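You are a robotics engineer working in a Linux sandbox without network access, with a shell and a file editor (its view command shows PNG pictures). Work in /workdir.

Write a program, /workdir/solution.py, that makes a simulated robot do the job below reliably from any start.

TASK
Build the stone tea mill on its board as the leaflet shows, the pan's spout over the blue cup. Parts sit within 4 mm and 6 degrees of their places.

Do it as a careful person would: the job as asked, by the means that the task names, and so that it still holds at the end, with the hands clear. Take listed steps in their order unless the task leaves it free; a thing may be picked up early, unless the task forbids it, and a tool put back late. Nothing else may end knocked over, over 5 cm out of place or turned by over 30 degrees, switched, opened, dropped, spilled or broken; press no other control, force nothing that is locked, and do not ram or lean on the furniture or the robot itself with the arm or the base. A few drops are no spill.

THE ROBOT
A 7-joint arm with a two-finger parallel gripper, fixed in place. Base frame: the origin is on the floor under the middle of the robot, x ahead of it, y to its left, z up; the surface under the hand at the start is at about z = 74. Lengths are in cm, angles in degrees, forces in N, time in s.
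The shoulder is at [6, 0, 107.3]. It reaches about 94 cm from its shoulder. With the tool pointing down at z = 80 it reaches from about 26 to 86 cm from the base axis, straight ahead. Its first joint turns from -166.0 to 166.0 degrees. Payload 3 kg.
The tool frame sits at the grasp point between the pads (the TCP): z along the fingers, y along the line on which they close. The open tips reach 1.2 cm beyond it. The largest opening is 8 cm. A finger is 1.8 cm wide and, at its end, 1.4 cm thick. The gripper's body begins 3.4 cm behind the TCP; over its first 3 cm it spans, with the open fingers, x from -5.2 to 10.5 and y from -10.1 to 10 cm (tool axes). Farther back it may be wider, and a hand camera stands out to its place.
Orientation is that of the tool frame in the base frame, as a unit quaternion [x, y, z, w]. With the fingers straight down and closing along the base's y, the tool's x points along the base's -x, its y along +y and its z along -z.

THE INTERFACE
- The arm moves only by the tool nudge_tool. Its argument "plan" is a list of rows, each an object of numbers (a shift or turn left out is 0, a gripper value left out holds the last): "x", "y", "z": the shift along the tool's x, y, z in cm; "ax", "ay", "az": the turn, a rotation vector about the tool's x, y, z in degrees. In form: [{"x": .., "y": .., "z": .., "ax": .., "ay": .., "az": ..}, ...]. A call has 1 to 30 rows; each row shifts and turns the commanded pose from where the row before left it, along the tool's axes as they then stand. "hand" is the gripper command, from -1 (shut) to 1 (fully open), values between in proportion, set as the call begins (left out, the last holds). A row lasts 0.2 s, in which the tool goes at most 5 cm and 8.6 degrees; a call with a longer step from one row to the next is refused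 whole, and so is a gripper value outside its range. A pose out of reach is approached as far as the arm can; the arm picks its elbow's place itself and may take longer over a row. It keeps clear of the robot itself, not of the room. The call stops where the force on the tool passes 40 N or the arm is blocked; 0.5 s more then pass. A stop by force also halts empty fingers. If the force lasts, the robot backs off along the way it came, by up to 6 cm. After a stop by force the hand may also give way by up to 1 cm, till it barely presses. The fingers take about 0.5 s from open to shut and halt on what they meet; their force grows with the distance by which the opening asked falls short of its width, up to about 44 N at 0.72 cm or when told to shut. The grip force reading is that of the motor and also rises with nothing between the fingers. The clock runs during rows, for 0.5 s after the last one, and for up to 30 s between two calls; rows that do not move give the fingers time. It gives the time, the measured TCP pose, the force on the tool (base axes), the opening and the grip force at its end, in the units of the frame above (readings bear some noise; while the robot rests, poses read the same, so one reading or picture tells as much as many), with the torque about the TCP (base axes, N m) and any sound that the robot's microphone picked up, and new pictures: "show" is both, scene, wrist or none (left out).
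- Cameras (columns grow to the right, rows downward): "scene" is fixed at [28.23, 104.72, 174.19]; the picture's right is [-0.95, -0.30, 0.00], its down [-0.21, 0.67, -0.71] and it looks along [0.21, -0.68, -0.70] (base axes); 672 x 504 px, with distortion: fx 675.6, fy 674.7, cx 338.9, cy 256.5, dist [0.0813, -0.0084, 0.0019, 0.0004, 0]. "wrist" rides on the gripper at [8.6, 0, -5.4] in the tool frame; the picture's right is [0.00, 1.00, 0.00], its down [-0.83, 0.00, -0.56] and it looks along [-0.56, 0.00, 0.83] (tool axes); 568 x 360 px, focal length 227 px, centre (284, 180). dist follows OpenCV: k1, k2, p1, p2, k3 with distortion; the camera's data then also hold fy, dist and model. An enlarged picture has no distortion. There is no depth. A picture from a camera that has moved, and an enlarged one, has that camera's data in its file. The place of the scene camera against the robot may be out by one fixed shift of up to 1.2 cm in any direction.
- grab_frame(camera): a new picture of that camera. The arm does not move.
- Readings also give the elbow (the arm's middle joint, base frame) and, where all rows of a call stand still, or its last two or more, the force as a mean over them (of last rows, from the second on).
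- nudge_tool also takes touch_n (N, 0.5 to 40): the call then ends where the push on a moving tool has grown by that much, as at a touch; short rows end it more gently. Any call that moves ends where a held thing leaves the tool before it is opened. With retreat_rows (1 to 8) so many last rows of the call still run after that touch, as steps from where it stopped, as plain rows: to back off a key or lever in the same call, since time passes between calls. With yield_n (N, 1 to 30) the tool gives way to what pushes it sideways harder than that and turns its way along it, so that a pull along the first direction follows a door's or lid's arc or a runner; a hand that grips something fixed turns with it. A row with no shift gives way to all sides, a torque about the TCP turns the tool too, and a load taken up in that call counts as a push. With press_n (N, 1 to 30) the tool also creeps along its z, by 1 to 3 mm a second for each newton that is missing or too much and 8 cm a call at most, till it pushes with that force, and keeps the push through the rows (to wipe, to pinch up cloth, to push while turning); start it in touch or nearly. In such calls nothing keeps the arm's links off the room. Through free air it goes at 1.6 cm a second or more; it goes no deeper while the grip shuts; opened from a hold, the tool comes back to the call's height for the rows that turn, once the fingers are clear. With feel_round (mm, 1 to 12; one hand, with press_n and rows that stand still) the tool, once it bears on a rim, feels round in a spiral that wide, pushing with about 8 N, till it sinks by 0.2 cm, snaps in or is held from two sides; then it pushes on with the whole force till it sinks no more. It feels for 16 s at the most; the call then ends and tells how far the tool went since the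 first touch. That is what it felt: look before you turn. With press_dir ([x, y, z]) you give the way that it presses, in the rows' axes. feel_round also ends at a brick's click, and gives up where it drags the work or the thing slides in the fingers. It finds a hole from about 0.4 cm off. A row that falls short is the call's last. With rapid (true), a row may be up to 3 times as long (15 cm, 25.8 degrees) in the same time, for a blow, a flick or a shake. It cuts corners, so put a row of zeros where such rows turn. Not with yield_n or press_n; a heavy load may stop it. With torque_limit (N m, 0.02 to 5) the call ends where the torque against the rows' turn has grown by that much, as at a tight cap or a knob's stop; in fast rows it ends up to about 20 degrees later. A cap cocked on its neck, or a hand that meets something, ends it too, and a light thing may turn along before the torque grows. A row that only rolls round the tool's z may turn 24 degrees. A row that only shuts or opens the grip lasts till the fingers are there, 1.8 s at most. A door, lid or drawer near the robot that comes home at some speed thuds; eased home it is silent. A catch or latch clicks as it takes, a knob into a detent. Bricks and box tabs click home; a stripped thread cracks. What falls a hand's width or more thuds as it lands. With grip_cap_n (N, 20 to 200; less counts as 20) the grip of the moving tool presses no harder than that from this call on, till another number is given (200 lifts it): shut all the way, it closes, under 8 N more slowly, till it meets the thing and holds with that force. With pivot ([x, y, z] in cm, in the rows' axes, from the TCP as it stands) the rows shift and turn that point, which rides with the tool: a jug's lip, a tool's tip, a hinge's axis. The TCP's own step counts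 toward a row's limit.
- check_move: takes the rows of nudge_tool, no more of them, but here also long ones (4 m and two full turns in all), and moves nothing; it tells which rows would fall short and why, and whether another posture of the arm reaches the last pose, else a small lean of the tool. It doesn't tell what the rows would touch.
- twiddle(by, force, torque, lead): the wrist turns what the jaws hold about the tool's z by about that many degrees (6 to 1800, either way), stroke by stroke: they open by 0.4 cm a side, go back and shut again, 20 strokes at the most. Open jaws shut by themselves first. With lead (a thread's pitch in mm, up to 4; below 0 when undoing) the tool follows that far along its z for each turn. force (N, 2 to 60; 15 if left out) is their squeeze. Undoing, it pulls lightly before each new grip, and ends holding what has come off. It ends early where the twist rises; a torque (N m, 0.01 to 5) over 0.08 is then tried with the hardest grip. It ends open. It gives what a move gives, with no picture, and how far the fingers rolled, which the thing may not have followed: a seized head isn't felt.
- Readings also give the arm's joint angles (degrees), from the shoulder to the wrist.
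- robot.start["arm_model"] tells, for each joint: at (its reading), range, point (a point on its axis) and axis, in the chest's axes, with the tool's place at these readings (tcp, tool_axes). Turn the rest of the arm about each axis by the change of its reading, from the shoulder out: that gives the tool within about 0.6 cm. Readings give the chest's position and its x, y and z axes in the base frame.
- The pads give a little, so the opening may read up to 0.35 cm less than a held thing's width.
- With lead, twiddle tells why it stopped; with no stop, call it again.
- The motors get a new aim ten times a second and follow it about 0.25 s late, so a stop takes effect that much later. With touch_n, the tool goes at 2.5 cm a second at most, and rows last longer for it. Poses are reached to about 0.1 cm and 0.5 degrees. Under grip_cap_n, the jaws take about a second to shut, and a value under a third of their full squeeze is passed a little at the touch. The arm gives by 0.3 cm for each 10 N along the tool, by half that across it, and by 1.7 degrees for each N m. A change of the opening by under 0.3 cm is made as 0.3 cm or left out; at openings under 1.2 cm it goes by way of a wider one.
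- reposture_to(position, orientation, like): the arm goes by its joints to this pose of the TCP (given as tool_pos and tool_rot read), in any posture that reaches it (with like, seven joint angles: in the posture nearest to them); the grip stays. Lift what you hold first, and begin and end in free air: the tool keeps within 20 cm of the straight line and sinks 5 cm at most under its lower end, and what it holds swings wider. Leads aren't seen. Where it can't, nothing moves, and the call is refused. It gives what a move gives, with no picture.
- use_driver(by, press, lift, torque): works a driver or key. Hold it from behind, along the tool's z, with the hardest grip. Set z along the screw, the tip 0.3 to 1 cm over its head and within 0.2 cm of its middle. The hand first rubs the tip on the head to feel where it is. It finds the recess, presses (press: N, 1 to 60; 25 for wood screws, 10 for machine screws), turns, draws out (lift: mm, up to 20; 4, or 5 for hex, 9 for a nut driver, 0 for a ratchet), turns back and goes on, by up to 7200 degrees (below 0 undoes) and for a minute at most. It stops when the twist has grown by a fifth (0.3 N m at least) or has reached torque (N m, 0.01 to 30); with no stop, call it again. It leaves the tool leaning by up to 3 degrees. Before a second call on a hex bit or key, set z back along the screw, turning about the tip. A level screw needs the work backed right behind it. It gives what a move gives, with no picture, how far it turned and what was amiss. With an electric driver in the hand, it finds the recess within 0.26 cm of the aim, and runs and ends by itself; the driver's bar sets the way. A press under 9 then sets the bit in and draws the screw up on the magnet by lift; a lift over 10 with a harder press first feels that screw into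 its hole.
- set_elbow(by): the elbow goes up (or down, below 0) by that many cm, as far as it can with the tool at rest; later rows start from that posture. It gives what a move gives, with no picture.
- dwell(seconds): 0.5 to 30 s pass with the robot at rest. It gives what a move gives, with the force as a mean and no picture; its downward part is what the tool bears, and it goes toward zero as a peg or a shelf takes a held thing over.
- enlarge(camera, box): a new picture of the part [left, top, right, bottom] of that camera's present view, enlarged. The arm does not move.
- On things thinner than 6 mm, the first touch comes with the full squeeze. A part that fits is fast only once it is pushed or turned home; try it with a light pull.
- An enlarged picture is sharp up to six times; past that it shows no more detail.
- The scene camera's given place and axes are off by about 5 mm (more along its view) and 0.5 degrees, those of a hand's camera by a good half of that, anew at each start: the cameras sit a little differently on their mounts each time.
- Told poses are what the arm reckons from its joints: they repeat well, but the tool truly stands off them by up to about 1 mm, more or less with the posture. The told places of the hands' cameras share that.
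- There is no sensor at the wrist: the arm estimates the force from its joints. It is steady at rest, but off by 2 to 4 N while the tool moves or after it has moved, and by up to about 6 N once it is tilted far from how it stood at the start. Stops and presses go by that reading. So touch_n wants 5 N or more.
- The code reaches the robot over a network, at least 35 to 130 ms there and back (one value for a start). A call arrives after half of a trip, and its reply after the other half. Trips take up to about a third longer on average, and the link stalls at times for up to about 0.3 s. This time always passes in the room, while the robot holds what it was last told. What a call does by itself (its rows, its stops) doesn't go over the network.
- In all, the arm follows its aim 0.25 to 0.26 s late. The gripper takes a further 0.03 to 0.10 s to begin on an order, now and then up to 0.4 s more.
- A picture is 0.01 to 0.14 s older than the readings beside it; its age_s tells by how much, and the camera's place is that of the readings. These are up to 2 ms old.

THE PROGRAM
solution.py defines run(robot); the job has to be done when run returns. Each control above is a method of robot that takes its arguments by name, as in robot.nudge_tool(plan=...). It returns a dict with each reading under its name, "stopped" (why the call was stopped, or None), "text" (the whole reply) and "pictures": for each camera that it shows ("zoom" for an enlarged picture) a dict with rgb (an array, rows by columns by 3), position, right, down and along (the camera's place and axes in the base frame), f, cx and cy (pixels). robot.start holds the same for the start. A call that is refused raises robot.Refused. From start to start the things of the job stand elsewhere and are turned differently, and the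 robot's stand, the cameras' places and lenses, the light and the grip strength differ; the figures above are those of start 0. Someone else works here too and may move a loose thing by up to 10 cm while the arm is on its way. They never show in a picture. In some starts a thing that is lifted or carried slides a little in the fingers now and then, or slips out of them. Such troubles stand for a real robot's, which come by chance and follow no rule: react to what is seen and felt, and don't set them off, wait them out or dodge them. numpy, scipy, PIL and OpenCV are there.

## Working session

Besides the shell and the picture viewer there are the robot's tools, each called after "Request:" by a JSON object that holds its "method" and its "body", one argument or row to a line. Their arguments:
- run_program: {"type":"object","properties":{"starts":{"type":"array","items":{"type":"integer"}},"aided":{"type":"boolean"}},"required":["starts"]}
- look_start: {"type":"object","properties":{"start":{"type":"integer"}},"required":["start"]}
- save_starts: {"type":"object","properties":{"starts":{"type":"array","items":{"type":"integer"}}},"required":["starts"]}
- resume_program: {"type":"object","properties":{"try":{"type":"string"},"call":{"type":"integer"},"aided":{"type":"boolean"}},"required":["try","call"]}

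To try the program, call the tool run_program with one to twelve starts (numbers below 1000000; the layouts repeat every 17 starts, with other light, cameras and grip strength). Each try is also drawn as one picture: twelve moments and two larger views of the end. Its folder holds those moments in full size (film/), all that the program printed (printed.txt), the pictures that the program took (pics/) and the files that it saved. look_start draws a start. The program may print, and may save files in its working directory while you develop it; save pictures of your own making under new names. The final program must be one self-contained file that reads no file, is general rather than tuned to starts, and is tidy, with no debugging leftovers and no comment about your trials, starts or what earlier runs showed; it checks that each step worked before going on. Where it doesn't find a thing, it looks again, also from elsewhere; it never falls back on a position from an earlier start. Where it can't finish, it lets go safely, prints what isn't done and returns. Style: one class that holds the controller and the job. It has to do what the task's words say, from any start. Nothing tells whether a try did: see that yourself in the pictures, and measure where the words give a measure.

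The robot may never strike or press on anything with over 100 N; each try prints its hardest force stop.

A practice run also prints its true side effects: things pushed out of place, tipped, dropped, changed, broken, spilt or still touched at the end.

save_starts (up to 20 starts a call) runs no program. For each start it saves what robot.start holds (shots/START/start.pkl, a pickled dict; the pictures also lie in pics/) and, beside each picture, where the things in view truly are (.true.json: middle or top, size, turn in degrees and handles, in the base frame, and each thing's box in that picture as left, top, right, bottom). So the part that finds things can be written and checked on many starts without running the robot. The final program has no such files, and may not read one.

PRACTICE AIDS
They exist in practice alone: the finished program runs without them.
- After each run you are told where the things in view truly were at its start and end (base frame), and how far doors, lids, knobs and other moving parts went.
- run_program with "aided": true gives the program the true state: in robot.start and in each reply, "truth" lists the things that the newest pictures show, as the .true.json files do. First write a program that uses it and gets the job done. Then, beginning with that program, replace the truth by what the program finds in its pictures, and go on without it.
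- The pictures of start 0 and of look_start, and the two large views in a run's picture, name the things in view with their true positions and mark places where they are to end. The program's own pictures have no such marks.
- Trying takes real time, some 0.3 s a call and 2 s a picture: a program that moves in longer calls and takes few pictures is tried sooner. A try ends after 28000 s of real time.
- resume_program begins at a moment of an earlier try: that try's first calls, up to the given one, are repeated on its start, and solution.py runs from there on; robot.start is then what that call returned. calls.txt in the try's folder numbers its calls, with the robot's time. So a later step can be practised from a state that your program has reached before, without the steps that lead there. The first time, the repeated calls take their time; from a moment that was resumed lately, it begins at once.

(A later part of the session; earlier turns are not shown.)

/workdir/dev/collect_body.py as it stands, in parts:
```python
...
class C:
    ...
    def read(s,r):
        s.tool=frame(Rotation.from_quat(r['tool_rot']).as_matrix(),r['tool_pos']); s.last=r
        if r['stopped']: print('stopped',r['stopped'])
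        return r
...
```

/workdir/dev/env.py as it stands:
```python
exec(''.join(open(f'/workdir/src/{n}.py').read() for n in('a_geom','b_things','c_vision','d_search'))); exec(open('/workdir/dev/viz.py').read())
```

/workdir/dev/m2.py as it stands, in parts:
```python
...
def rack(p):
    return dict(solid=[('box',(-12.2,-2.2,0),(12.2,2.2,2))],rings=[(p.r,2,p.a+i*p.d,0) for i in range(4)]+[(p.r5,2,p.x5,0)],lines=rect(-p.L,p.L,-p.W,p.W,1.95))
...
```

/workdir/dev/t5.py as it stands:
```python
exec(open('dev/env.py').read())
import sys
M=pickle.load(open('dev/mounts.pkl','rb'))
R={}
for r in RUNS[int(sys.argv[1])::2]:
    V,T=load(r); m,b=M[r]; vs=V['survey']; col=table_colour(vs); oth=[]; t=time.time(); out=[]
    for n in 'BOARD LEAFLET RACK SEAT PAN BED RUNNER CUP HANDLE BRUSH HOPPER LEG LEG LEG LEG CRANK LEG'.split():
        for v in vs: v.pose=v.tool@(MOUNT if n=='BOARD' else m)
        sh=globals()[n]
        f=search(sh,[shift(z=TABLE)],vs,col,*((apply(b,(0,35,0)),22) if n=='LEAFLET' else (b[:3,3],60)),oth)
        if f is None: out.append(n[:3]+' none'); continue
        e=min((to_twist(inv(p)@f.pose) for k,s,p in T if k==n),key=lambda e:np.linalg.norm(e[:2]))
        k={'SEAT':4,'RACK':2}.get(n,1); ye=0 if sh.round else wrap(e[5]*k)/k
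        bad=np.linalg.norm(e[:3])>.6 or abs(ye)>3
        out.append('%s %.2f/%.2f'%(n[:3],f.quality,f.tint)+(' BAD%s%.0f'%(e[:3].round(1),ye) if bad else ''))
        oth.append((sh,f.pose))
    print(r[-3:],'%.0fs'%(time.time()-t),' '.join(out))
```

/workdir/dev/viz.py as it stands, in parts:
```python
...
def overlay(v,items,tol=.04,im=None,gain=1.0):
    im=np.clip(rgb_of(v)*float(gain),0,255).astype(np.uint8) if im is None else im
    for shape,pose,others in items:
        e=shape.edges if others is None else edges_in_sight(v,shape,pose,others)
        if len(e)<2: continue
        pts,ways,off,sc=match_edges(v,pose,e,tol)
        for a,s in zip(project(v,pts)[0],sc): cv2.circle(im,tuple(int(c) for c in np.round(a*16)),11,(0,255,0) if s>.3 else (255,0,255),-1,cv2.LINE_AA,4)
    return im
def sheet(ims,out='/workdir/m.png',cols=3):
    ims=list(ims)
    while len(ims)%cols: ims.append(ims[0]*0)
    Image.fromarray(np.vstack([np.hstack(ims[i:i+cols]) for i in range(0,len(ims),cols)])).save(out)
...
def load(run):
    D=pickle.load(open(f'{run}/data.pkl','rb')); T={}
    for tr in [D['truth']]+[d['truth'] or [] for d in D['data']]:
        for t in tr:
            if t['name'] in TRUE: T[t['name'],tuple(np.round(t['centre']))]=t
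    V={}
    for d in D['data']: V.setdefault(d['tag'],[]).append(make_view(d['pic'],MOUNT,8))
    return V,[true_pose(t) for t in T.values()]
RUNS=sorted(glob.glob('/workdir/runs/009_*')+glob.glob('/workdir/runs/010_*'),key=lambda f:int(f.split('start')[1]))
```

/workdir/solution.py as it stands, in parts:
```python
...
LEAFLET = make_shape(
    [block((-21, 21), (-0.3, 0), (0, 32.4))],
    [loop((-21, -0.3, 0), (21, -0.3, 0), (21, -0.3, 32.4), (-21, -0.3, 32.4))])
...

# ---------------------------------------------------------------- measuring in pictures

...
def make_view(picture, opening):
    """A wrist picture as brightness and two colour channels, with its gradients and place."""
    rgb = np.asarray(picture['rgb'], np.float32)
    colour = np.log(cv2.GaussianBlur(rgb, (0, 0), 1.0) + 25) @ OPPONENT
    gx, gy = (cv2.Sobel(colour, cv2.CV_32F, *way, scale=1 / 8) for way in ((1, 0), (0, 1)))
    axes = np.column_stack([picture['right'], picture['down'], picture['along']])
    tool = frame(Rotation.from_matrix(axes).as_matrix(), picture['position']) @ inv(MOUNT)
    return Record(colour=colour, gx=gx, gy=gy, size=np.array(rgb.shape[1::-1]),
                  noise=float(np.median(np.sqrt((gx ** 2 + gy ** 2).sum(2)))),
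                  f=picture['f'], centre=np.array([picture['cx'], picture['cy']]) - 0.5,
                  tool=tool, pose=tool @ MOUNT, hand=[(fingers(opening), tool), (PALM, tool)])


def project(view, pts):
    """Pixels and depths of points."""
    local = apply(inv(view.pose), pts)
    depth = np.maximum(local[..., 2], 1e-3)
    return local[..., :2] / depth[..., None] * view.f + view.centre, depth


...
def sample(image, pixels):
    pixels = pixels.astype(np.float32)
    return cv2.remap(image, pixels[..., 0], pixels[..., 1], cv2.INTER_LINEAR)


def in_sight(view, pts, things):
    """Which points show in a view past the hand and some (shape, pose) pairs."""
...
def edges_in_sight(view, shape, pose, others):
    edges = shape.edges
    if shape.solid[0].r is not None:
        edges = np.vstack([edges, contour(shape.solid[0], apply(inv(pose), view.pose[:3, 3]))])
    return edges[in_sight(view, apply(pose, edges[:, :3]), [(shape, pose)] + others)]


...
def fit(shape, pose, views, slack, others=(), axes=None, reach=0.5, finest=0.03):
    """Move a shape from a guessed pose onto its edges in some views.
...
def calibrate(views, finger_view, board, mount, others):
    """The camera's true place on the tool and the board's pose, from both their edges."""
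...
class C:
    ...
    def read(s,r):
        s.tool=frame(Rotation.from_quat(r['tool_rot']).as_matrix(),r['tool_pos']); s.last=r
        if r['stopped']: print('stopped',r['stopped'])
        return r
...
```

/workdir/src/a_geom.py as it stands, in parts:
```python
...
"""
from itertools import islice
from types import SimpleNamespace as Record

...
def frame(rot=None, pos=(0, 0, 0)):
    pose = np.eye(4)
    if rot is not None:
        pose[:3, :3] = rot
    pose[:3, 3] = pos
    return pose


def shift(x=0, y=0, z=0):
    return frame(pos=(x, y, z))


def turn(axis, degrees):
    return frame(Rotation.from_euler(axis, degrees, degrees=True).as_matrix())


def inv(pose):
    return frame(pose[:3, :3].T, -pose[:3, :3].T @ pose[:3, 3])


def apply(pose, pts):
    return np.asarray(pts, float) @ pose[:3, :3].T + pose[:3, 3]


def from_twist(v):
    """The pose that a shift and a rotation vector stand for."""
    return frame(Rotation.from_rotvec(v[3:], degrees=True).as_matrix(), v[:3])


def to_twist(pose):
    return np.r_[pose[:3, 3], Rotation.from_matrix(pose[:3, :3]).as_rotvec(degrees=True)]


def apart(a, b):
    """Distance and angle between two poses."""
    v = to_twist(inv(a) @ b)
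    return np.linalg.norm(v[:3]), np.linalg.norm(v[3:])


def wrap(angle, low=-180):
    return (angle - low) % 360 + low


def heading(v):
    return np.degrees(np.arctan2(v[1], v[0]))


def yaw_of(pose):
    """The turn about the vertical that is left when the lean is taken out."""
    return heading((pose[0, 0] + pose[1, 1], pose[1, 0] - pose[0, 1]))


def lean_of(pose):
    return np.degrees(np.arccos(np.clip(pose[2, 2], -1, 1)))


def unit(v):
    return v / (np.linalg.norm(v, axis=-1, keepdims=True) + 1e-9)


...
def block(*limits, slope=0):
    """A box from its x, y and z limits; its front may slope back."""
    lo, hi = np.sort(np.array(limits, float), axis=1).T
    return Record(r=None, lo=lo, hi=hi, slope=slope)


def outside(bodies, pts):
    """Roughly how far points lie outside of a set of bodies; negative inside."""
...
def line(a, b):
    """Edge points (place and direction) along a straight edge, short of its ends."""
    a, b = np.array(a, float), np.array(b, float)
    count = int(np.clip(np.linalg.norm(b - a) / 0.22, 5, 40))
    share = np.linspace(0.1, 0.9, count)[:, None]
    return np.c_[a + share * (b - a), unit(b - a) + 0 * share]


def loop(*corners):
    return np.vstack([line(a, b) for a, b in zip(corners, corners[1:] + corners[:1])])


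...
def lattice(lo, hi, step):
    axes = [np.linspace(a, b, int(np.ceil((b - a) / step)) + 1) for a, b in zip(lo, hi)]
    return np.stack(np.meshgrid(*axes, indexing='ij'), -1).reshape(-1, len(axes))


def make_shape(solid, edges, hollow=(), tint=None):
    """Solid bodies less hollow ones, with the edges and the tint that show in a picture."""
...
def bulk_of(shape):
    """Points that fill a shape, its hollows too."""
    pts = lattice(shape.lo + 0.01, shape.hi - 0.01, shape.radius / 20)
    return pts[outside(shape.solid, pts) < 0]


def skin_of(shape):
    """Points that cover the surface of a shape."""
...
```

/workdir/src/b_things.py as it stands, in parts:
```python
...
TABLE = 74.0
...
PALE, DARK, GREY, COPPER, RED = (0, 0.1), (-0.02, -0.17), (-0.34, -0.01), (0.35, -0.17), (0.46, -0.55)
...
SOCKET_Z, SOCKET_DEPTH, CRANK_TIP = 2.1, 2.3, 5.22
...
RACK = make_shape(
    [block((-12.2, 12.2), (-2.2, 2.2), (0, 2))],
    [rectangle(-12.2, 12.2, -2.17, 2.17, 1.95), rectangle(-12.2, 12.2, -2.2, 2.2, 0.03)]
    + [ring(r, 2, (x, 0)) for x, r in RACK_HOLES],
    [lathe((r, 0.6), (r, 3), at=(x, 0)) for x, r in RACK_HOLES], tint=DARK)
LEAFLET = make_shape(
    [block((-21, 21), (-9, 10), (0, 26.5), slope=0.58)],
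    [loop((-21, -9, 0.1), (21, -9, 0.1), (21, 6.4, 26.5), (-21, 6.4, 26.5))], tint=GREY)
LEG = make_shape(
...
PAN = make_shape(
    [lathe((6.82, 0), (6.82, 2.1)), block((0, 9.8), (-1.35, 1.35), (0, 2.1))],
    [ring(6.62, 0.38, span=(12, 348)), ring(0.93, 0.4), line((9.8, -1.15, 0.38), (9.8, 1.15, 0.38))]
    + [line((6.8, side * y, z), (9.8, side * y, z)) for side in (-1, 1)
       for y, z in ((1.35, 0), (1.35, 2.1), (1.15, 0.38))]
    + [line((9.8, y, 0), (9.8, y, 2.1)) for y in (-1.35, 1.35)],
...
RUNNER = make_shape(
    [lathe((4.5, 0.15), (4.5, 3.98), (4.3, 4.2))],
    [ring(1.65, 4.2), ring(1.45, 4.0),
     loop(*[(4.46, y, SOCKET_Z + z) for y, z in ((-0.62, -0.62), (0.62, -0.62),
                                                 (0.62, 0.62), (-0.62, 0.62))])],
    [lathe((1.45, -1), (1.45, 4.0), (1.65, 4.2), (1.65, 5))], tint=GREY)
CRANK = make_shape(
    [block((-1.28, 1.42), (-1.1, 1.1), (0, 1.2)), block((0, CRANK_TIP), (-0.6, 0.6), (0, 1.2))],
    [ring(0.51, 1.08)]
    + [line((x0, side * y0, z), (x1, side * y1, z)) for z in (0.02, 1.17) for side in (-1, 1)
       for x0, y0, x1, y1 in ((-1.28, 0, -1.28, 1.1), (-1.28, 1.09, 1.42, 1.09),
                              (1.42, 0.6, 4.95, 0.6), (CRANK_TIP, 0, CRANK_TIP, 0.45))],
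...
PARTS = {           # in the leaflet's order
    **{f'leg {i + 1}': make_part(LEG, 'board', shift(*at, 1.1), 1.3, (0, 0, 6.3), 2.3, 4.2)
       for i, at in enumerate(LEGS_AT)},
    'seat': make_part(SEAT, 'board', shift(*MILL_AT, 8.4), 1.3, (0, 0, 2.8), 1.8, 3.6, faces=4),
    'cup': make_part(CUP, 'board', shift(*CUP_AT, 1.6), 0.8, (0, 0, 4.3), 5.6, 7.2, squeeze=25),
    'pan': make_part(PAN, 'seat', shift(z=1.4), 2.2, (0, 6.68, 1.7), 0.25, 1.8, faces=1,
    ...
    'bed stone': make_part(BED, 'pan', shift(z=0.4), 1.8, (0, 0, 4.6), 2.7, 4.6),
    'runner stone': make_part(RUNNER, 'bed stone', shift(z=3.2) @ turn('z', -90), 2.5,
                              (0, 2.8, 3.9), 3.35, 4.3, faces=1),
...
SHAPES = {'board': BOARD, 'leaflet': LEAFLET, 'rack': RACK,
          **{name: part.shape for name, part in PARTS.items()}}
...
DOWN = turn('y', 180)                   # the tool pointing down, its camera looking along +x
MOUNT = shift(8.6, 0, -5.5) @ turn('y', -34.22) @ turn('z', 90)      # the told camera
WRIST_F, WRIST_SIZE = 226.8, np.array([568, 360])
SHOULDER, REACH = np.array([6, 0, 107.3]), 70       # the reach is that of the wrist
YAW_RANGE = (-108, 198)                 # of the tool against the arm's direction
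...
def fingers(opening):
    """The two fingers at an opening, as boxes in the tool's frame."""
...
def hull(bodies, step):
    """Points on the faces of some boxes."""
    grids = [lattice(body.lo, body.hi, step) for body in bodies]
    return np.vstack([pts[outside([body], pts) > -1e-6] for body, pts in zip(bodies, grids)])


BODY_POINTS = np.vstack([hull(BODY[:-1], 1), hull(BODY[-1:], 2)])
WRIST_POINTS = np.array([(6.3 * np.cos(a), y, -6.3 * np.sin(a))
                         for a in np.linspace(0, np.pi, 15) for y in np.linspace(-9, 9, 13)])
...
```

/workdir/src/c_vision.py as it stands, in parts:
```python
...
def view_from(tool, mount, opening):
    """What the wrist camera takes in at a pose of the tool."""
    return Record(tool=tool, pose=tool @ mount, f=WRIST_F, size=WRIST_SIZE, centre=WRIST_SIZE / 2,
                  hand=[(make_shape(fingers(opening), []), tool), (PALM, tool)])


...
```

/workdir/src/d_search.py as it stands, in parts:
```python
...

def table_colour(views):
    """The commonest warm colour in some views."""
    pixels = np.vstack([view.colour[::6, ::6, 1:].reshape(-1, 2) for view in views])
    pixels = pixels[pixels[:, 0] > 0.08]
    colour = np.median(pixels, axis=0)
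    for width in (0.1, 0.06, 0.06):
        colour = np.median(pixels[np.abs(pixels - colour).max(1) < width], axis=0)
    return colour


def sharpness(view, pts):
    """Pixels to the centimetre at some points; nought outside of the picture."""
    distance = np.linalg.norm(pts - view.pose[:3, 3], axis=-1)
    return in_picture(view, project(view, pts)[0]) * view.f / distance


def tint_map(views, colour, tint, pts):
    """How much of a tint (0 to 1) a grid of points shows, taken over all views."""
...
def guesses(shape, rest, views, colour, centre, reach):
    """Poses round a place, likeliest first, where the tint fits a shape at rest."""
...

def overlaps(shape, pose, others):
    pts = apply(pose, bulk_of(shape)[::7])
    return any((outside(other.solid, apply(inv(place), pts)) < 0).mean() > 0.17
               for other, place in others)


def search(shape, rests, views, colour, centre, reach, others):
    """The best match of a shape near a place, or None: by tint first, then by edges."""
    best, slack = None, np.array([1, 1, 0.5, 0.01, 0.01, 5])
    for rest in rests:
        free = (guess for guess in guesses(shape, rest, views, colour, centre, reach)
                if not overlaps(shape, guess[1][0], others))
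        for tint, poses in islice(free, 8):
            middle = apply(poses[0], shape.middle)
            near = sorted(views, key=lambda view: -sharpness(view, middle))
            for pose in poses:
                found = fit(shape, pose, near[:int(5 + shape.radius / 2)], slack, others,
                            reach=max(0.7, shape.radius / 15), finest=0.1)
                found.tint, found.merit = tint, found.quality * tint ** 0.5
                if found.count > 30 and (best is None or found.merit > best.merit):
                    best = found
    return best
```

```bash
cd /workdir; cat > dev/t7.py <<'E'
exec(open('dev/env.py').read())
M=pickle.load(open('dev/mounts.pkl','rb'))
res=[];ims=[]
for r in RUNS[:12]:
    V,T=load(r); m,b=M[r]; vs=V['survey']+V['calwide']
    for v in vs: v.pose=v.tool@m
    p=[p for n,s,p in T if n=='LEAFLET'][0]
    row=[]
    for e,sl in ((line((-21,-9.5,.3),(21,-9.5,.3)),[.001,1,1,.001,.001,.001]),(line((-21,6,26.5),(21,6,26.5)),[.001,2,1,.001,.001,.001]),
      (line((-21,-9.5,.3),(-21,0,17)),[1,1,.001,.001,.001,.001]),(line((21,-9.5,.3),(21,0,17)),[1,1,.001,.001,.001,.001])):
        sh=make_shape([block((0,1),(0,1),(0,1))],[e]); f=fit(sh,p,vs,np.array(sl),axes=p,reach=.8,finest=.1)
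        row+=[*(inv(p)@f.pose)[:3,3],f.quality,f.count]
    print(np.round(row,1))
V,T=load(RUNS[1]); m,b=M[RUNS[1]]; p=[p for n,s,p in T if n=='LEAFLET'][0]
for i in (6,7,8):
    v=V['survey'][i]; v.pose=v.tool@m; ims.append(overlay(v,[(LEAFLET,p,None)],.3))
sheet(ims)
E
python dev/t7.py
```

```text
[  0.   -0.3   0.1   0.8 282.    0.    0.    0.    0.    0.   -0.1  -0.4   0.    0.8 130.    0.1  -0.3   0.    0.7 164. ]
[  0.   -0.2   0.2   0.9 317.    0.    0.    0.    0.    0.   -0.1  -0.2   0.    0.9 183.    0.   -0.3   0.    0.8 193. ]
[  0.   -0.2   0.1   0.9 335.    0.    0.    0.    0.    0.   -0.   -0.2   0.    0.8 202.    0.1  -0.2   0.    0.9 169. ]
[ -0.   -0.1   0.2   0.8 349.    0.    0.    0.    0.    0.   -0.1  -0.2   0.    0.8 168.    0.2  -0.    0.    0.6 198. ]
[ -0.   -0.2   0.2   0.7 341.    0.    0.    0.    0.    0.   -0.2  -0.1   0.    0.9 224.    0.1  -0.2   0.    0.6 240. ]
[  0.   -0.3   0.1   0.7 286.    0.    0.    0.    0.    0.   -0.1  -0.2   0.    0.8 164.    0.3  -0.    0.    0.8 126. ]
[  0.   -0.3   0.1   0.8 302.    0.    0.    0.    0.    0.   -0.   -0.4   0.    0.8 146.    0.2  -0.4   0.    0.7 156. ]
[  0.   -0.4   0.2   0.9 319.   -0.   -0.3  -0.    0.8  40.   -0.   -0.6   0.    0.9 199.    0.1  -0.5   0.    0.8 200. ]
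[ -0.   -0.2   0.3   0.8 313.    0.    0.    0.    0.    0.   -0.2  -0.1   0.    0.9 252.   -0.   -0.4   0.    0.9 185. ]
[  0.   -0.3   0.1   0.8 321.    0.   -0.1  -0.1   0.7  29.   -0.1  -0.3   0.    0.9 264.    0.1  -0.4   0.    0.8 204. ]
[ -0.   -0.3   0.2   0.8 316.    0.   -0.1   0.    0.7  13.   -0.2  -0.3   0.    0.7 253.    0.1  -0.5   0.    0.8 239. ]
[ -0.   -0.4   0.1   0.8 310.    0.    0.    0.    0.    0.   -0.2  -0.4   0.    0.9 217.    0.   -0.4   0.    0.8 267. ]
```

View /workdir/m.png

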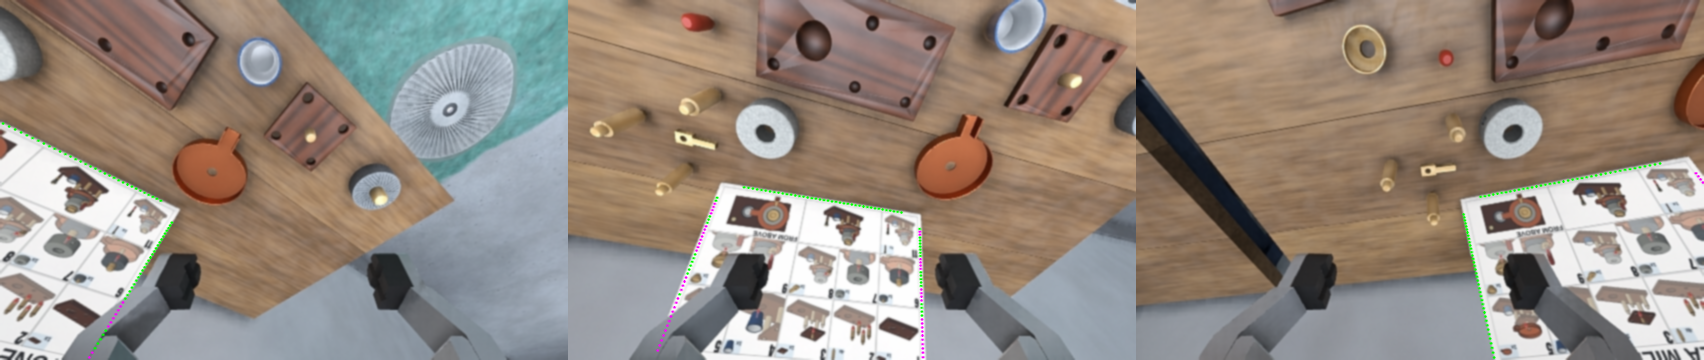

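```bash
cd /workdir; python - <<'E'
s=open('src/b_things.py').read()
s=s.replace('''[block((-21, 21), (-9, 10), (0, 26.5), slope=0.58)],
    [loop((-21, -9, 0.1), (21, -9, 0.1), (21, 6.4, 26.5), (-21, 6.4, 26.5))]''','''[block((-21, 21), (-10, 10), (0, 26.5), slope=0.6)],
    [loop((-21.1, -9.8, 0.45), (21.1, -9.8, 0.45), (21.1, 5.85, 26.5), (-21.1, 5.85, 26.5))]''')
open('src/b_things.py','w').write(s)
s=open('src/d_search.py').read()
a=s.index('def overlaps(')
s=s[:a]+'''def overlaps(shape, pose, others):
    """Whether a shape lies where something else is known to be; a peg may stand in the rack."""
    pts = apply(pose, bulk_of(shape)[::7])
    return any((outside(other.solid, apply(inv(place), pts)) < 0).mean() > 0.17
               for other, place in others if not (other is RACK and shape.round))


def swept(pose, pts):
    """Points of a shape at every whole degree of a turn about its axis."""
    return np.stack([apply(pose @ turn('z', yaw), pts) for yaw in range(360)])


def face_spout(pose, views, colour):
    """The pan's pose, turned to where its spout shows."""
    spout = lattice((8, -1.5, 1), (9.6, 1.5, 1), 0.2)
    return pose @ turn('z', tint_map(views, colour, COPPER, swept(pose, spout)).mean(1).argmax())


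def face_socket(pose, view, others):
    """The runner's pose, turned to where a view shows its socket, or None."""
    mouth = swept(pose, lattice((4.5, -0.5, SOCKET_Z - 0.3), (4.5, 0.5, SOCKET_Z + 0.5), 0.1))
    light = sample(view.colour, project(view, mouth)[0])[..., 0].mean(1)
    middle = mouth.mean(1)
    facing = (unit(middle - apply(pose, (0, 0, SOCKET_Z))) * unit(view.pose[:3, 3] - middle)).sum(1)
    seen = (facing > 0.15) & in_sight(view, middle, others)
    dark = np.minimum(np.roll(light, 16), np.roll(light, -16)) - light
    dark *= seen & np.roll(seen, 16) & np.roll(seen, -16)
    return pose @ turn('z', dark.argmax()) if dark.max() > 0.15 else None


def search(shape, rests, views, colour, centre, reach, others):
    """The best match of a shape near a place, or None: by tint first, then by edges."""
    best, slack = None, np.array([1, 1, 0.5 if shape.round else 0.05, 0.01, 0.01, 5])
    for rest in rests:
        free = (guess for guess in guesses(shape, rest, views, colour, centre, reach)
                if not overlaps(shape, guess[1][0], others))
        for tint, poses in islice(free, 8):
            middle = apply(poses[0], shape.middle)
            near = sorted(views, key=lambda view: -sharpness(view, middle))[:int(5 + shape.radius)]
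            if shape is PAN:
                poses = [face_spout(fit(shape, poses[0], near, slack, reach=1).pose, near, colour)]
            if shape is LEAFLET:
                poses = [pose for pose in poses if pose[:2, 1] @ pose[:2, 3] > 0]
            for pose in poses:
                found = fit(shape, pose, near, slack, others,
                            reach=max(0.7, shape.radius / 15), finest=0.1)
                found.tint, found.merit = tint, found.quality * tint ** 0.5
                if (found.count > 30 and (best is None or found.merit > best.merit)
                        and not overlaps(shape, found.pose, others)):
                    best = found
    return best


'''
open('src/d_search.py','w').write(s)
E
sed -i "s/SEAT PAN BED RUNNER CUP/SEAT PAN RUNNER BED CUP/; s/bad=np.linalg.norm(e\[:3\])>.6 or/bad=np.linalg.norm(e[:3])>(1.2 if n=='BOARD' else .6) or/" dev/t5.py
cat > src/e_room.py <<'E'
# ---------------------------------------------------------------- room to move

CELL, MARGINS = 0.25, (0.15, 0.5, 1.0, 1.6, 2.4)


def to_polar(tool):
    """A tool pose as bearing, radius, height, turn against the arm and lean."""
    arm, upright = tool[:2, 3] - SHOULDER[:2], tool @ DOWN
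    yaw = yaw_of(upright)
    lean = to_twist(turn('z', -yaw) @ upright)[3:5]
    return np.r_[heading(arm), np.linalg.norm(arm), tool[2, 3], wrap(yaw - heading(arm), -135), lean]


def from_polar(v):
    return (shift(*SHOULDER[:2]) @ turn('z', v[0]) @ shift(v[1], 0, v[2]) @ turn('z', v[3])
            @ from_twist([0, 0, 0, *v[4:], 0]) @ DOWN)


def eased(start, end, step):
    """Poses from one polar pose to another, slow at both ends."""
    poses = [from_polar(v) for v in np.linspace(start, end, 9)]
    length = 8 * max(max(way / step, angle / 7.5) for way, angle in map(apart, poses, poses[1:]))
    shares = (1 - np.cos(np.linspace(0, np.pi, int(1.6 * length) + 3))) / 2
    return [from_polar(start + share * (end - start)) for share in shares[1:]] * (length > 0.005)


def rows_along(poses):
    return [dict(zip(('x', 'y', 'z', 'ax', 'ay', 'az'), to_twist(inv(a) @ b).tolist()))
            for a, b in zip(poses, poses[1:])]


def wrist_of(tool):
    """The frame of the arm's wrist, which sits behind the hand and towards the elbow."""
    up, flange = -tool[:3, 2], apply(tool, (0, 0, -20.7))
    side = unit(np.cross(up, flange - SHOULDER - (0, 0, 25)))
    out = np.cross(side, up)
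    return frame(np.c_[out, side, up], flange - 8.8 * out)


def within_reach(tool):
    arm = tool[:2, 3] - SHOULDER[:2]
    return (YAW_RANGE[0] < wrap(yaw_of(tool @ DOWN) - heading(arm), -135) < YAW_RANGE[1]
            and 18 < np.linalg.norm(wrist_of(tool)[:3, 3] - SHOULDER) < REACH)


def cells(pts):
    return tuple(np.clip(np.round(pts[:, :2] / CELL).astype(int) + 480, 0, 959).T)


def make_relief(things):
    """A map of the heights of some things, with a layer grown by each of the margins."""
    heights = np.zeros((960, 960), np.float32)
    for shape, pose in things:
        pts = apply(pose, skin_of(shape))
        np.maximum.at(heights, cells(pts), pts[:, 2])
    layers = []
    for margin in MARGINS:
        disc = cv2.getStructuringElement(cv2.MORPH_ELLIPSE, (2 * round(margin / CELL) + 1,) * 2)
        layers.append(np.maximum(cv2.dilate(heights, disc) + margin, TABLE + 0.1))
    return np.dstack(layers)


def shortfall(relief, tool, load):
    """How far the hand, with more points in its frame, must rise to keep each margin."""
    pts = np.vstack([apply(tool, np.vstack([BODY_POINTS, load])),
                     apply(wrist_of(tool), WRIST_POINTS)])
    return (relief[cells(pts)] - pts[:, 2:]).max(0)


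def strain(relief, tool, load):
    """How cramped and awkward a pose of the tool is; infinite if it can't be had."""
    if not within_reach(tool):
        return np.inf
    cramped = shortfall(relief, tool, load) > 0
    polar = to_polar(tool)
    return (np.inf if cramped[0] else cramped @ (0, 8, 3, 1, 0.3)
            + np.linalg.norm(polar[4:]) / 7 + ((polar[3] - 30) / 150) ** 2)


def grips_of(part):
    """Poses of the tool on a part, each with how much it is disliked."""
    flips = (0, 180) if part.faces == 1 else (0,)
    return [(turn('z', spin) @ shift(*part.hold) @ turn('z', flip) @ turn('y', pitch) @ DOWN,
             100 * (flip > 0 and part.shape is CRANK))
            for spin in part.spins for flip in flips for pitch in (0, -10, 10, -20, 20, -30, 30)]


def turns_of(part):
    """The turns in which a part may go home."""
    return [turn('z', yaw) for yaw in range(0, 360, 360 // (part.faces or 24))]


E
cat > src/f_robot.py <<'E'
# ---------------------------------------------------------------- the job

class TeaMillBuilder:
    """Controller and job.  A step that goes wrong raises RuntimeError and is tried anew."""

    def __init__(self, robot):
        self.robot = robot
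        self.mount = MOUNT              # the camera's place on the tool
        self.bias = np.zeros(3)         # of the told tool place against the camera's
        self.colour = None              # of the table
        self.poses = {}                 # of every thing that is known, by name
        self.mounted = []               # the parts that are on the mill
        self.held = None                # the part in the fingers
        self.grip = None                # and its pose in the tool's frame
        self.random = np.random.default_rng(0)
        self.read(robot.start)

    # ------------------------------------------------------------ moving

    def read(self, reply):
        rot = Rotation.from_quat(reply['tool_rot']).as_matrix()
        self.tool = frame(rot, reply['tool_pos'] + self.bias)
        self.opening, self.force = reply['grip_width'], np.array(reply['wrist_force'])
        if self.held:
            self.poses[self.held] = self.tool @ self.grip
        return reply['stopped']

    def others(self, *names):
        return [(SHAPES[name], pose) for name, pose in self.poses.items() if name not in names]

    def load(self):
        """Points of the fingers and of what they hold, in the tool's frame."""
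        pts = hull(fingers(self.opening), 0.5)
        if self.held:
            pts = np.vstack([pts, apply(self.grip, skin_of(SHAPES[self.held])[::11])])
        return pts

    def follow(self, poses, **options):
        """Lead the tool through some poses; tell why it stopped, if it did."""
        rows = rows_along([self.tool] + poses)
        for first in range(0, len(rows), 30):
            stopped = self.read(self.robot.nudge_tool(plan=rows[first:first + 30], **options))
            if stopped:
                return stopped
        return None

    def slide(self, goal, touch, step=0.5):
        """Go straight to a pose; tell whether a touch ended the move."""
        twist = to_twist(inv(self.tool) @ goal)
        count = int(max(np.linalg.norm(twist[:3]) / step, np.linalg.norm(twist[3:]) / 4)) + 1
        poses = [self.tool @ from_twist(twist * (i + 1) / count) for i in range(count)]
        return bool(self.follow(poses, touch_n=touch))

    def set_fingers(self, opening, squeeze=200):
        self.follow([self.tool], hand=opening / 4 - 1, grip_cap_n=squeeze)

    def route(self, goal):
        """Poses that lead up, round the shoulder and down to a goal, clear of everything."""
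        start, end = to_polar(self.tool), to_polar(goal)
        relief, load = make_relief(self.others(self.held)), self.load()
        if np.linalg.norm(goal[:3, 3] - self.tool[:3, 3]) > 15:
            relief = np.maximum(relief, TABLE + 7.5)    # in case something has been moved
        height = max(start[2], end[2], *(v[2] + shortfall(relief, from_polar(v), load)[3]
                                         for v in np.linspace(start, end, 60)))
        corners = [start, np.r_[start[:2], height, start[3:]], np.r_[end[:2], height, end[3:]], end]
        return [pose for a, b in zip(corners, corners[1:])
                for pose in eased(a, b, 3.5 if self.held else 4.8)]

    def can_follow(self, poses):
        some = [self.tool] + poses[::-1][::len(poses) // 25 + 1][::-1]
        return not poses or not self.robot.check_move(plan=rows_along(some))['would fall short']

    def travel(self, goals):
        """Go to the first of some poses that the arm can reach; give its index."""
        for index, goal in enumerate(goals[:12]):
            poses = self.route(goal)
            if self.can_follow(poses):
                stopped = self.follow(poses)
                if stopped or apart(self.tool, goal)[0] > 1:
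                    raise RuntimeError(f'the arm did not arrive ({stopped})')
                return index
        raise RuntimeError('out of reach')

    # ------------------------------------------------------------ looking

    def snap(self, box=None):
        """A view of the wrist camera, or of a part of its picture."""
        if box is None:
            picture = self.robot.grab_frame(camera='wrist')['pictures']['wrist']
        else:
            picture = self.robot.enlarge(camera='wrist', box=box)['pictures']['zoom']
        view = make_view(picture, self.mount, self.opening)
        self.bias += 0.3 * (view.tool - self.tool)[:3, 3]
        self.tool = view.tool
        return view

    def look(self, name):
        """A view that is enlarged round a thing."""
        pts = apply(self.poses[name], skin_of(SHAPES[name])[::11])
        pixels, depth = project(view_from(self.tool, self.mount, self.opening), pts)
        border = 1.2 * WRIST_F / np.median(depth)
        lo, hi = (pixels.min(0) - border).clip(0), np.minimum(pixels.max(0) + border, WRIST_SIZE)
        size = WRIST_SIZE * max(0.2, *(hi - lo) / WRIST_SIZE)
        if size[0] > 0.8 * WRIST_SIZE[0]:
            return self.snap()
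        corner = np.clip((lo + hi - size) / 2, 0, WRIST_SIZE - size)
        return self.snap(np.r_[corner, corner + size].astype(int).tolist())

    def scan(self):
        """The whole picture, and its steep half enlarged."""
        return [self.snap(box) for box in (None, [14, 0, 298, 180], [270, 0, 554, 180])]

    def viewpoints(self, point, bearing, distance, slant):
        """Tool poses that put the camera on a side of a point, at a slant from the vertical."""
        relief, load, poses = make_relief(self.others(self.held)), self.load(), []
        place = apply(shift(*point) @ turn('z', bearing) @ turn('y', slant), (0, 0, distance))
        for pitch in (0, -15, -30, 15):
            for swing in (0, 25, -25, 50, -50):
                tool = (shift(*place) @ turn('z', bearing + 180 + swing) @ turn('y', pitch) @ DOWN
                        @ shift(*-self.mount[:3, 3]))
                tool = shift(z=max(0, shortfall(relief, tool, load)[-1])) @ tool
                poses += [tool] * bool(within_reach(tool))
        return poses

    def near_side(self, name):
        """The middle of a thing, and the bearing from there to the robot."""
        middle = apply(self.poses[name], SHAPES[name].middle)
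        return middle, heading(SHOULDER - middle)

    def update(self, name, pose):
        """Note a thing's pose; what is mounted goes along with the board."""
        if name == 'board' and name in self.poses:
            for part in self.mounted:
                self.poses[part] = pose @ inv(self.poses[name]) @ self.poses[part]
        self.poses[name] = pose

    def measure(self, name, slack=(1, 1, 0.05, 0.01, 0.01, 4)):
        """Refine a thing's pose from where the camera is; tell whether it was seen."""
        found = fit(SHAPES[name], self.poses[name], [self.look(name)], np.array(slack),
                    self.others(name), reach=0.6)
        if found.quality < 0.25:
            return False
        self.update(name, found.pose)
        return True

    def measure_grip(self):
        """Measure how the held part sits in the fingers."""
        view, shape = self.look(self.held), SHAPES[self.held]
        found = fit(shape, view.tool @ self.grip, [view], np.array([0.5, 0.1, 0.5, 3, 6, 3]),
                    axes=view.tool, reach=0.4)
        if found.quality < 0.2:
            raise RuntimeError('it is not in the fingers as it was')
        self.grip, self.poses[self.held] = inv(view.tool) @ found.pose, found.pose

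    def find(self, name, views, centre, reach):
        """Search some views for a thing; tell whether it was found."""
        found = search(SHAPES[name], [shift(z=TABLE)], views, self.colour, centre, reach,
                       self.others(name))
        if found is None or found.merit < 0.17:
            return False
        self.update(name, found.pose)
        return True

    def sweep(self, bearing, rings):
        """Views from high above the table, along some arcs round the shoulder."""
        views = []
        for radius, swings in rings:
            for swing in swings:
                with suppress(RuntimeError):
                    self.travel([from_polar([bearing + swing, radius, TABLE + 32, 0, 0, 0])])
                    views += self.scan()
        return views

    def survey(self):
        """Find the board, calibrate the camera on it and find everything else."""
        scene = self.robot.start['pictures']['scene']
        eye, along = np.array(scene['position']), np.array(scene['along'])
        centre = eye + along * (TABLE - eye[2]) / along[2]
        bearing = heading(centre - SHOULDER)
        views = self.sweep(bearing, SWEEP)
        self.colour = table_colour(views)
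        if not self.find('board', views, centre, 45):
            raise RuntimeError('the board was not found')
        board = self.poses['board']
        self.find('leaflet', views, apply(board, (0, 30, 0)), 30)
        middle, side = self.near_side('board')
        close = []
        for swing in (-80, 0, 90):
            with suppress(RuntimeError):
                self.travel(self.viewpoints(middle, side + swing, 25, 30))
                close.append(self.snap())
        self.mount, self.poses['board'] = calibrate(close + views, board, [])
        views += close
        self.find('leaflet', views, apply(board, (0, 30, 0)), 30)
        for name in SEARCH_ORDER:
            if not self.find(name, views, middle, 65):
                print(f'{name} was not found')

    def seek(self, name):
        """Look for a thing that is not where it was, from ever more places."""
        middle, side = self.near_side(name)
        views = []
        for swing in (0, -70, 70):
            with suppress(RuntimeError):
                self.travel(self.viewpoints(middle, side + swing, 30, 22))
                views += self.scan()
            if swing and self.find(name, views, middle, 16):
                return
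        middle, side = self.near_side('board')
        if not self.find(name, views + self.sweep(side + 180, SWEEP), middle, 65):
            raise RuntimeError('not found')

    def find_socket(self):
        """Go round the runner till its socket shows."""
        name = 'runner stone'
        middle, side = self.near_side(name)
        for swing in (0, -80, 80, 160, -130, 40, -40, 120):
            with suppress(RuntimeError):
                self.travel(self.viewpoints(middle, side + swing, 20, 45))
                if not self.measure(name):
                    self.seek(name)
                    return self.find_socket()
                pose = face_socket(self.poses[name], self.look(name), self.others(name))
                if pose is not None:
                    self.poses[name] = pose
                    self.measure(name)
                    return
        raise RuntimeError('its socket was not found')

    # ------------------------------------------------------------ handling

    def home_of(self, name):
        return self.poses[PARTS[name].on] @ PARTS[name].home

    def plan(self, name):
        """Grips that have room both where a part is and where it goes, the best first."""
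        part, relief = PARTS[name], make_relief(self.others(name))
        load = hull(fingers(part.gap), 0.5)
        homes = [self.home_of(name) @ turned for turned in turns_of(part)]
        picks = [(strain(relief, self.poses[name] @ grip, load) + dislike, grip)
                 for grip, dislike in grips_of(part)]
        plans = []
        for cost, grip in sorted(picks, key=itemgetter(0)):
            if cost == np.inf or len(plans) > 11 and cost > min(plan[0] for plan in plans):
                break
            cost += min(strain(relief, home @ grip, load) for home in homes)
            plans += [(cost, grip)] * int(cost < np.inf)
        return [grip for _, grip in sorted(plans, key=itemgetter(0))]

    def pick(self, name):
        part = PARTS[name]
        self.set_fingers(part.gap)
        for _ in range(4):
            if part.shape is RUNNER:
                self.find_socket()
            planned, grips = self.poses[name], self.plan(name)
            rise = shift(z=part.shape.hi[2] - part.hold[2] + 3.5)
            grip = grips[self.travel([rise @ planned @ grip for grip in grips])]
            if not self.measure(name):
                self.seek(name)
            elif apart(planned, self.poses[name])[0] < 0.8:
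                break
        else:
            raise RuntimeError('it could not be pinned down')
        goal = self.poses[name] @ grip
        if self.slide(shift(z=-1.5) @ rise @ goal, 8) or self.slide(goal, 8):
            raise RuntimeError('the fingers met something')
        before = self.poses[name]
        if not self.measure(name) or apart(before, self.poses[name])[0] > 0.3:
            raise RuntimeError('it has moved')
        self.set_fingers(0, part.squeeze)
        if abs(self.opening - part.width) > 0.5:
            raise RuntimeError('the fingers missed it')
        self.held, self.grip = name, inv(self.tool) @ self.poses[name]
        self.measure_grip()
        self.follow(eased(to_polar(self.tool), to_polar(shift(z=3) @ self.tool), 1))
        self.measure_grip()

    def peek(self, name, tool):
        """Tool poses near a given one from which a thing shows past the held part."""
        relief, load, scored = make_relief(self.others(self.held)), self.load(), []
        for x, y in product((0, 4, 8, -5), (0, -6, 6, -12, 12)):
            pose = frame(pos=tool[:3, :2] @ (-x, y) * (1, 1, 0)) @ tool
            pose = shift(z=max(0, shortfall(relief, pose, load)[3])) @ pose
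            things = self.others(name, self.held) + [(SHAPES[self.held], pose @ self.grip)]
            view = view_from(pose, self.mount, self.opening)
            count = len(edges_in_sight(view, SHAPES[name], self.poses[name], things))
            if within_reach(pose):
                scored.append((count / (25 + apart(pose, tool)[0]), pose))
        return [pose for _, pose in sorted(scored, key=itemgetter(0), reverse=True)]

    def place(self, name):
        part, relief = PARTS[name], make_relief(self.others(name))
        load = hull(fingers(part.gap), 0.5)
        turned = min(turns_of(part), key=lambda turned: strain(
            relief, self.home_of(name) @ turned @ inv(self.grip), load))

        def tool_at(short, rise=0):
            """The tool's pose with the part so far short of home, and so far over that."""
            return (shift(z=rise) @ self.home_of(name) @ turned @ shift(*-short * part.way)
                    @ inv(self.grip))

        self.travel(self.peek(part.on, tool_at(part.entry + 0.5, 1.5)))
        self.measure_grip()
        if not self.measure(part.on):
            self.seek('board')
            raise RuntimeError(f'the {part.on} was not where it had been')
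        self.travel([tool_at(part.entry + 0.5, 1.5)])
        self.measure_grip()
        if self.slide(tool_at(part.entry + 0.3), 6):
            raise RuntimeError('it met something')
        self.slide(tool_at(-0.3), 6, 0.25)
        short = -to_twist(inv(self.home_of(name) @ turned) @ self.poses[name])[:3] @ part.way
        if short > 0.2:
            self.slide(tool_at(part.entry + 0.5), 20)
            raise RuntimeError(f'it stopped {short:.2f} short')
        self.held = None
        self.poses[name] = self.home_of(name) @ (np.eye(4) if part.faces != 1 else turned)
        self.set_fingers(part.gap)
        rise = shift(z=part.shape.hi[2] - part.hold[2] + 3.5)
        self.follow(eased(to_polar(self.tool), to_polar(rise @ self.tool), 1.5))
        self.measure(name, (0.3, 0.3, 0.3, 3, 3, 4))
        self.mounted.append(name)

    def build(self):
        self.survey()
        for name in PARTS:
            for _ in range(3):
                try:
                    if not self.held:
                        self.pick(name)
                    self.place(name)
                    break
                except RuntimeError as trouble:
                    print(f'{name}: {trouble}')
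            else:
                return


def run(robot):
    TeaMillBuilder(robot).build()
E
python - <<'E'
s=open('/workdir/src/a_geom.py').read()
s=s.replace("from itertools import islice\n","from contextlib import suppress\nfrom itertools import islice, product\nfrom operator import itemgetter\n")
open('/workdir/src/a_geom.py','w').write(s)
s=open('/workdir/src/d_search.py').read()
s=s.replace("def table_colour(views):","""SWEEP = ((36, (-36, 0, 36)), (53, (46, 23, 0, -23, -46)), (69, (-42, -21, 0, 21, 42)))
SEARCH_ORDER = ['rack', 'seat', 'pan', 'runner stone', 'bed stone', 'cup', 'crank handle', 'brush',
                'hopper', 'leg 1', 'leg 2', 'leg 3', 'leg 4', 'crank arm']


def table_colour(views):""",1)
open('/workdir/src/d_search.py','w').write(s)
E
sed -i "s/'d_search')/'d_search','e_room','f_robot')/" dev/env.py
cat > dev/wrap.py <<'E'

# ======== development wrapper
import pickle, os, time as _time, traceback
np.set_printoptions(precision=2, suppress=True, linewidth=200)
_EV = []; _OUT = open('log.txt', 'w'); _S = Record(n=0, truth=[], b=None, depth=0, t=0)
_NAMES = {id(v): k for k, v in globals().items() if isinstance(v, Record) and hasattr(v, 'solid')}
_TRUE = {'mill leg':'LEG','powder cup':'CUP','mill seat':'SEAT','copper pan':'PAN','bed stone':'BED','runner stone':'RUNNER','crank arm':'CRANK','crank handle':'HANDLE','hopper':'HOPPER','mill brush':'BRUSH','peg rack':'RACK','mill board':'BOARD','leaflet':'LEAFLET'}
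def _log(*a): print(f'{_S.n:3d}', ' ' * _S.depth, *a, file=_OUT, flush=True)
_print = print
def print(*a, **k):
    if 'file' not in k: _log('PRINT', *a); a = (f'[{_S.n}]',) + a
    _print(*a, **k)
class _Proxy:
    def __init__(s, r): s._r = r; s.start = r.start; s.Refused = r.Refused; _S.truth = r.start.get('truth') or []
    def __getattr__(s, name):
        f = getattr(s._r, name)
        def g(**kw):
            _S.n += 1
            r = f(**kw)
            if r.get('truth') is not None: _S.truth = r['truth']
            _S.t = r.get('time', _S.t)
            if name == 'check_move' and r['would fall short']: _log('check_move', r['text'][:300])
            if name == 'nudge_tool' and (r['stopped'] or len(kw) > 1):
                _log('nudge', len(kw['plan']), {k: np.round(v, 2).tolist() for k, v in kw.items() if k != 'plan'}, 'pos', np.array(r['tool_pos']), 'F', np.array(r['wrist_force']), 'T', np.array(r['torque']), 'w', r['grip_width'], r['finger_force'], str(r['stopped'] or '')[:110])
            for k in r:
                if 'sound' in k or 'heard' in k: _log('SOUND', r[k])
            return r
        return g
_make_view = make_view
def make_view(p, m, o):
    v = _make_view(p, m, o); v.n = _S.n; _EV.append(('view', _S.n, o)); return v
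def _against_truth(shape, pose):
    n = _NAMES[id(shape)]; mid = apply(pose, shape.middle)
    T = [t for t in _S.truth if _TRUE.get(t['name']) == n]
    if not T: return ''
    t = min(T, key=lambda t: np.linalg.norm(mid - t['centre']))
    ye = '' if shape.round and n != 'RUNNER' else ' yaw %.1f' % wrap(yaw_of(pose) - t['yaw'] - 180 * (n == 'CRANK'))
    return f"| vs truth {mid - t['centre']}{ye} tilt {t['tilt']}"
_fit = fit; _search = search; _S.quiet = 0
def fit(shape, pose, views, slack, others=(), axes=None, **k):
    f = _fit(shape, pose, views, slack, others, axes, **k)
    if not _S.quiet:
        ax = frame(pos=apply(pose, shape.middle)) if axes is None else axes
        _log('fit', _NAMES[id(shape)], 'q %.2f n %d' % (f.quality, f.count), 'moved', to_twist(inv(ax) @ f.pose @ inv(pose) @ ax), _against_truth(shape, f.pose))
        _EV.append(('fit', _S.n, _NAMES[id(shape)], pose, f.pose, [v.n for v in views], [(_NAMES[id(s)], p) for s, p in others], _S.b.mount, slack, axes))
    return f
def search(shape, *a, **k):
    _S.quiet += 1; f = _search(shape, *a, **k); _S.quiet -= 1
    _log('search', _NAMES[id(shape)], *(['none'] if f is None else ['q %.2f tint %.2f merit %.2f' % (f.quality, f.tint, f.merit), apply(f.pose, shape.middle), 'yaw %.0f lean %.0f' % (yaw_of(f.pose), lean_of(f.pose))]))
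    return f
def _traced(name):
    f = getattr(TeaMillBuilder, name)
    def g(s, *a, **k):
        _log(name, *[x for x in a if isinstance(x, str)], 't=%.0f' % _S.t, 'polar', to_polar(s.tool).round(0)); _S.depth += 1
        pickle.dump({k: v for k, v in vars(s).items() if k != 'robot'}, open(f'state_{_S.n:03d}.pkl', 'wb')) if name in ('pick', 'place') else None
        try: return f(s, *a, **k)
        finally: _S.depth -= 1
    setattr(TeaMillBuilder, name, g)
for _n in 'survey seek find_socket pick place insert set_down check recover'.split():
    if hasattr(TeaMillBuilder, _n): _traced(_n)
def run(robot):
    t0 = _time.time()
    b = _S.b = TeaMillBuilder(_Proxy(robot))
    try:
        if RESUME:
            _S.n = int(RESUME[-7:-4]); vars(b).update(pickle.load(open(RESUME, 'rb')))
            b.survey = lambda: None
        b.build()
    except BaseException:
        _log(traceback.format_exc()); raise
    finally:
        pickle.dump(_EV, open('events.pkl', 'wb')); _log('real %.0f s' % (_time.time() - t0), 'mount', to_twist(inv(MOUNT) @ b.mount))
E
cat > mk.sh <<'E'
#!/bin/bash
# mk.sh [final | state.pkl]
cd /workdir
if [ "$1" = final ]; then cat src/?_*.py > solution.py
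else { cat src/?_*.py; echo; echo "RESUME = '${1:+/workdir/$1}'"; cat dev/wrap.py; [ -n "$2" ] && cat $2; } > solution.py; fi
python -m py_compile solution.py && wc -l solution.py
E
chmod +x mk.sh; sed -i 's/        for name in PARTS:\n            for _/X/' src/f_robot.py; python - <<'E'
s=open('/workdir/src/f_robot.py').read()
s=s.replace("        for name in PARTS:\n            for _ in range(3):","        for name in [name for name in PARTS if name not in self.mounted]:\n            for _ in range(3):")
open('/workdir/src/f_robot.py','w').write(s)
E
./mk.sh; (python dev/t5.py 0 & python dev/t5.py 1; wait) | sed -E 's/ [0-9.]+\/[0-9.]+ ([A-Z]{3} )/ \1/g' | grep -o '^[a-z0-9]* \|[A-Z]* [0-9./]* BAD[^]]*][-0-9]*\|[A-Z]* none' | tr '\n' ' '
```

```text
1110 solution.py
rt1  LEA 0.27/0.20 BAD[-0.4  1.4 -0. ]6 LEG 0.16/0.66 BAD[15.9 -8.9  0.3]0 rt3  LEA 0.22/0.17 BAD[-0.  -1.1 -0. ]5 LEG 0.10/0.17 BAD[ 2.  -0.1 -0.7]0 rt6  LEA 0.11/0.20 BAD[-1.1 -8.4 -0. ]2 CUP 0.08/0.30 BAD[32.2 66.9  0.6]0 HOP 0.29/0.59 BAD[ 0.6 -0.2 -0.5]0 LEG 0.09/0.34 BAD[3.5 4.  0.5]0 rt9  LEG 0.23/0.53 BAD[10.2 13.7 -0.3]0 t12  LEG 0.27/0.40 BAD[ -8.1 -19.9   0. ]0 t16  LEG 0.14/0.55 BAD[12.4 12.5  1.8]0 rt0  LEA 0.22/0.19 BAD[-0.2  1.1  0.1]7 LEG 0.07/0.37 BAD[-0.6  1.9 -0.4]0 rt2  LEA 0.17/0.25 BAD[-1.5 -4.  -0. ]4 LEG 0.19/0.32 BAD[ 2.7 -2.  -0.4]0 rt4  LEG 0.13/0.45 BAD[-18.2  28.7  -0.2]0 rt7  LEA 0.19/0.21 BAD[-0.2  1.1  0. ]13 LEG 0.14/0.62 BAD[-0.4 14.9 -0.2]0 t11  LEG 0.16/0.42 BAD[9.2 7.3 0.1]0 t14  LEG 0.21/0.42 BAD[-24.2  11.4  -0.1]0 
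```

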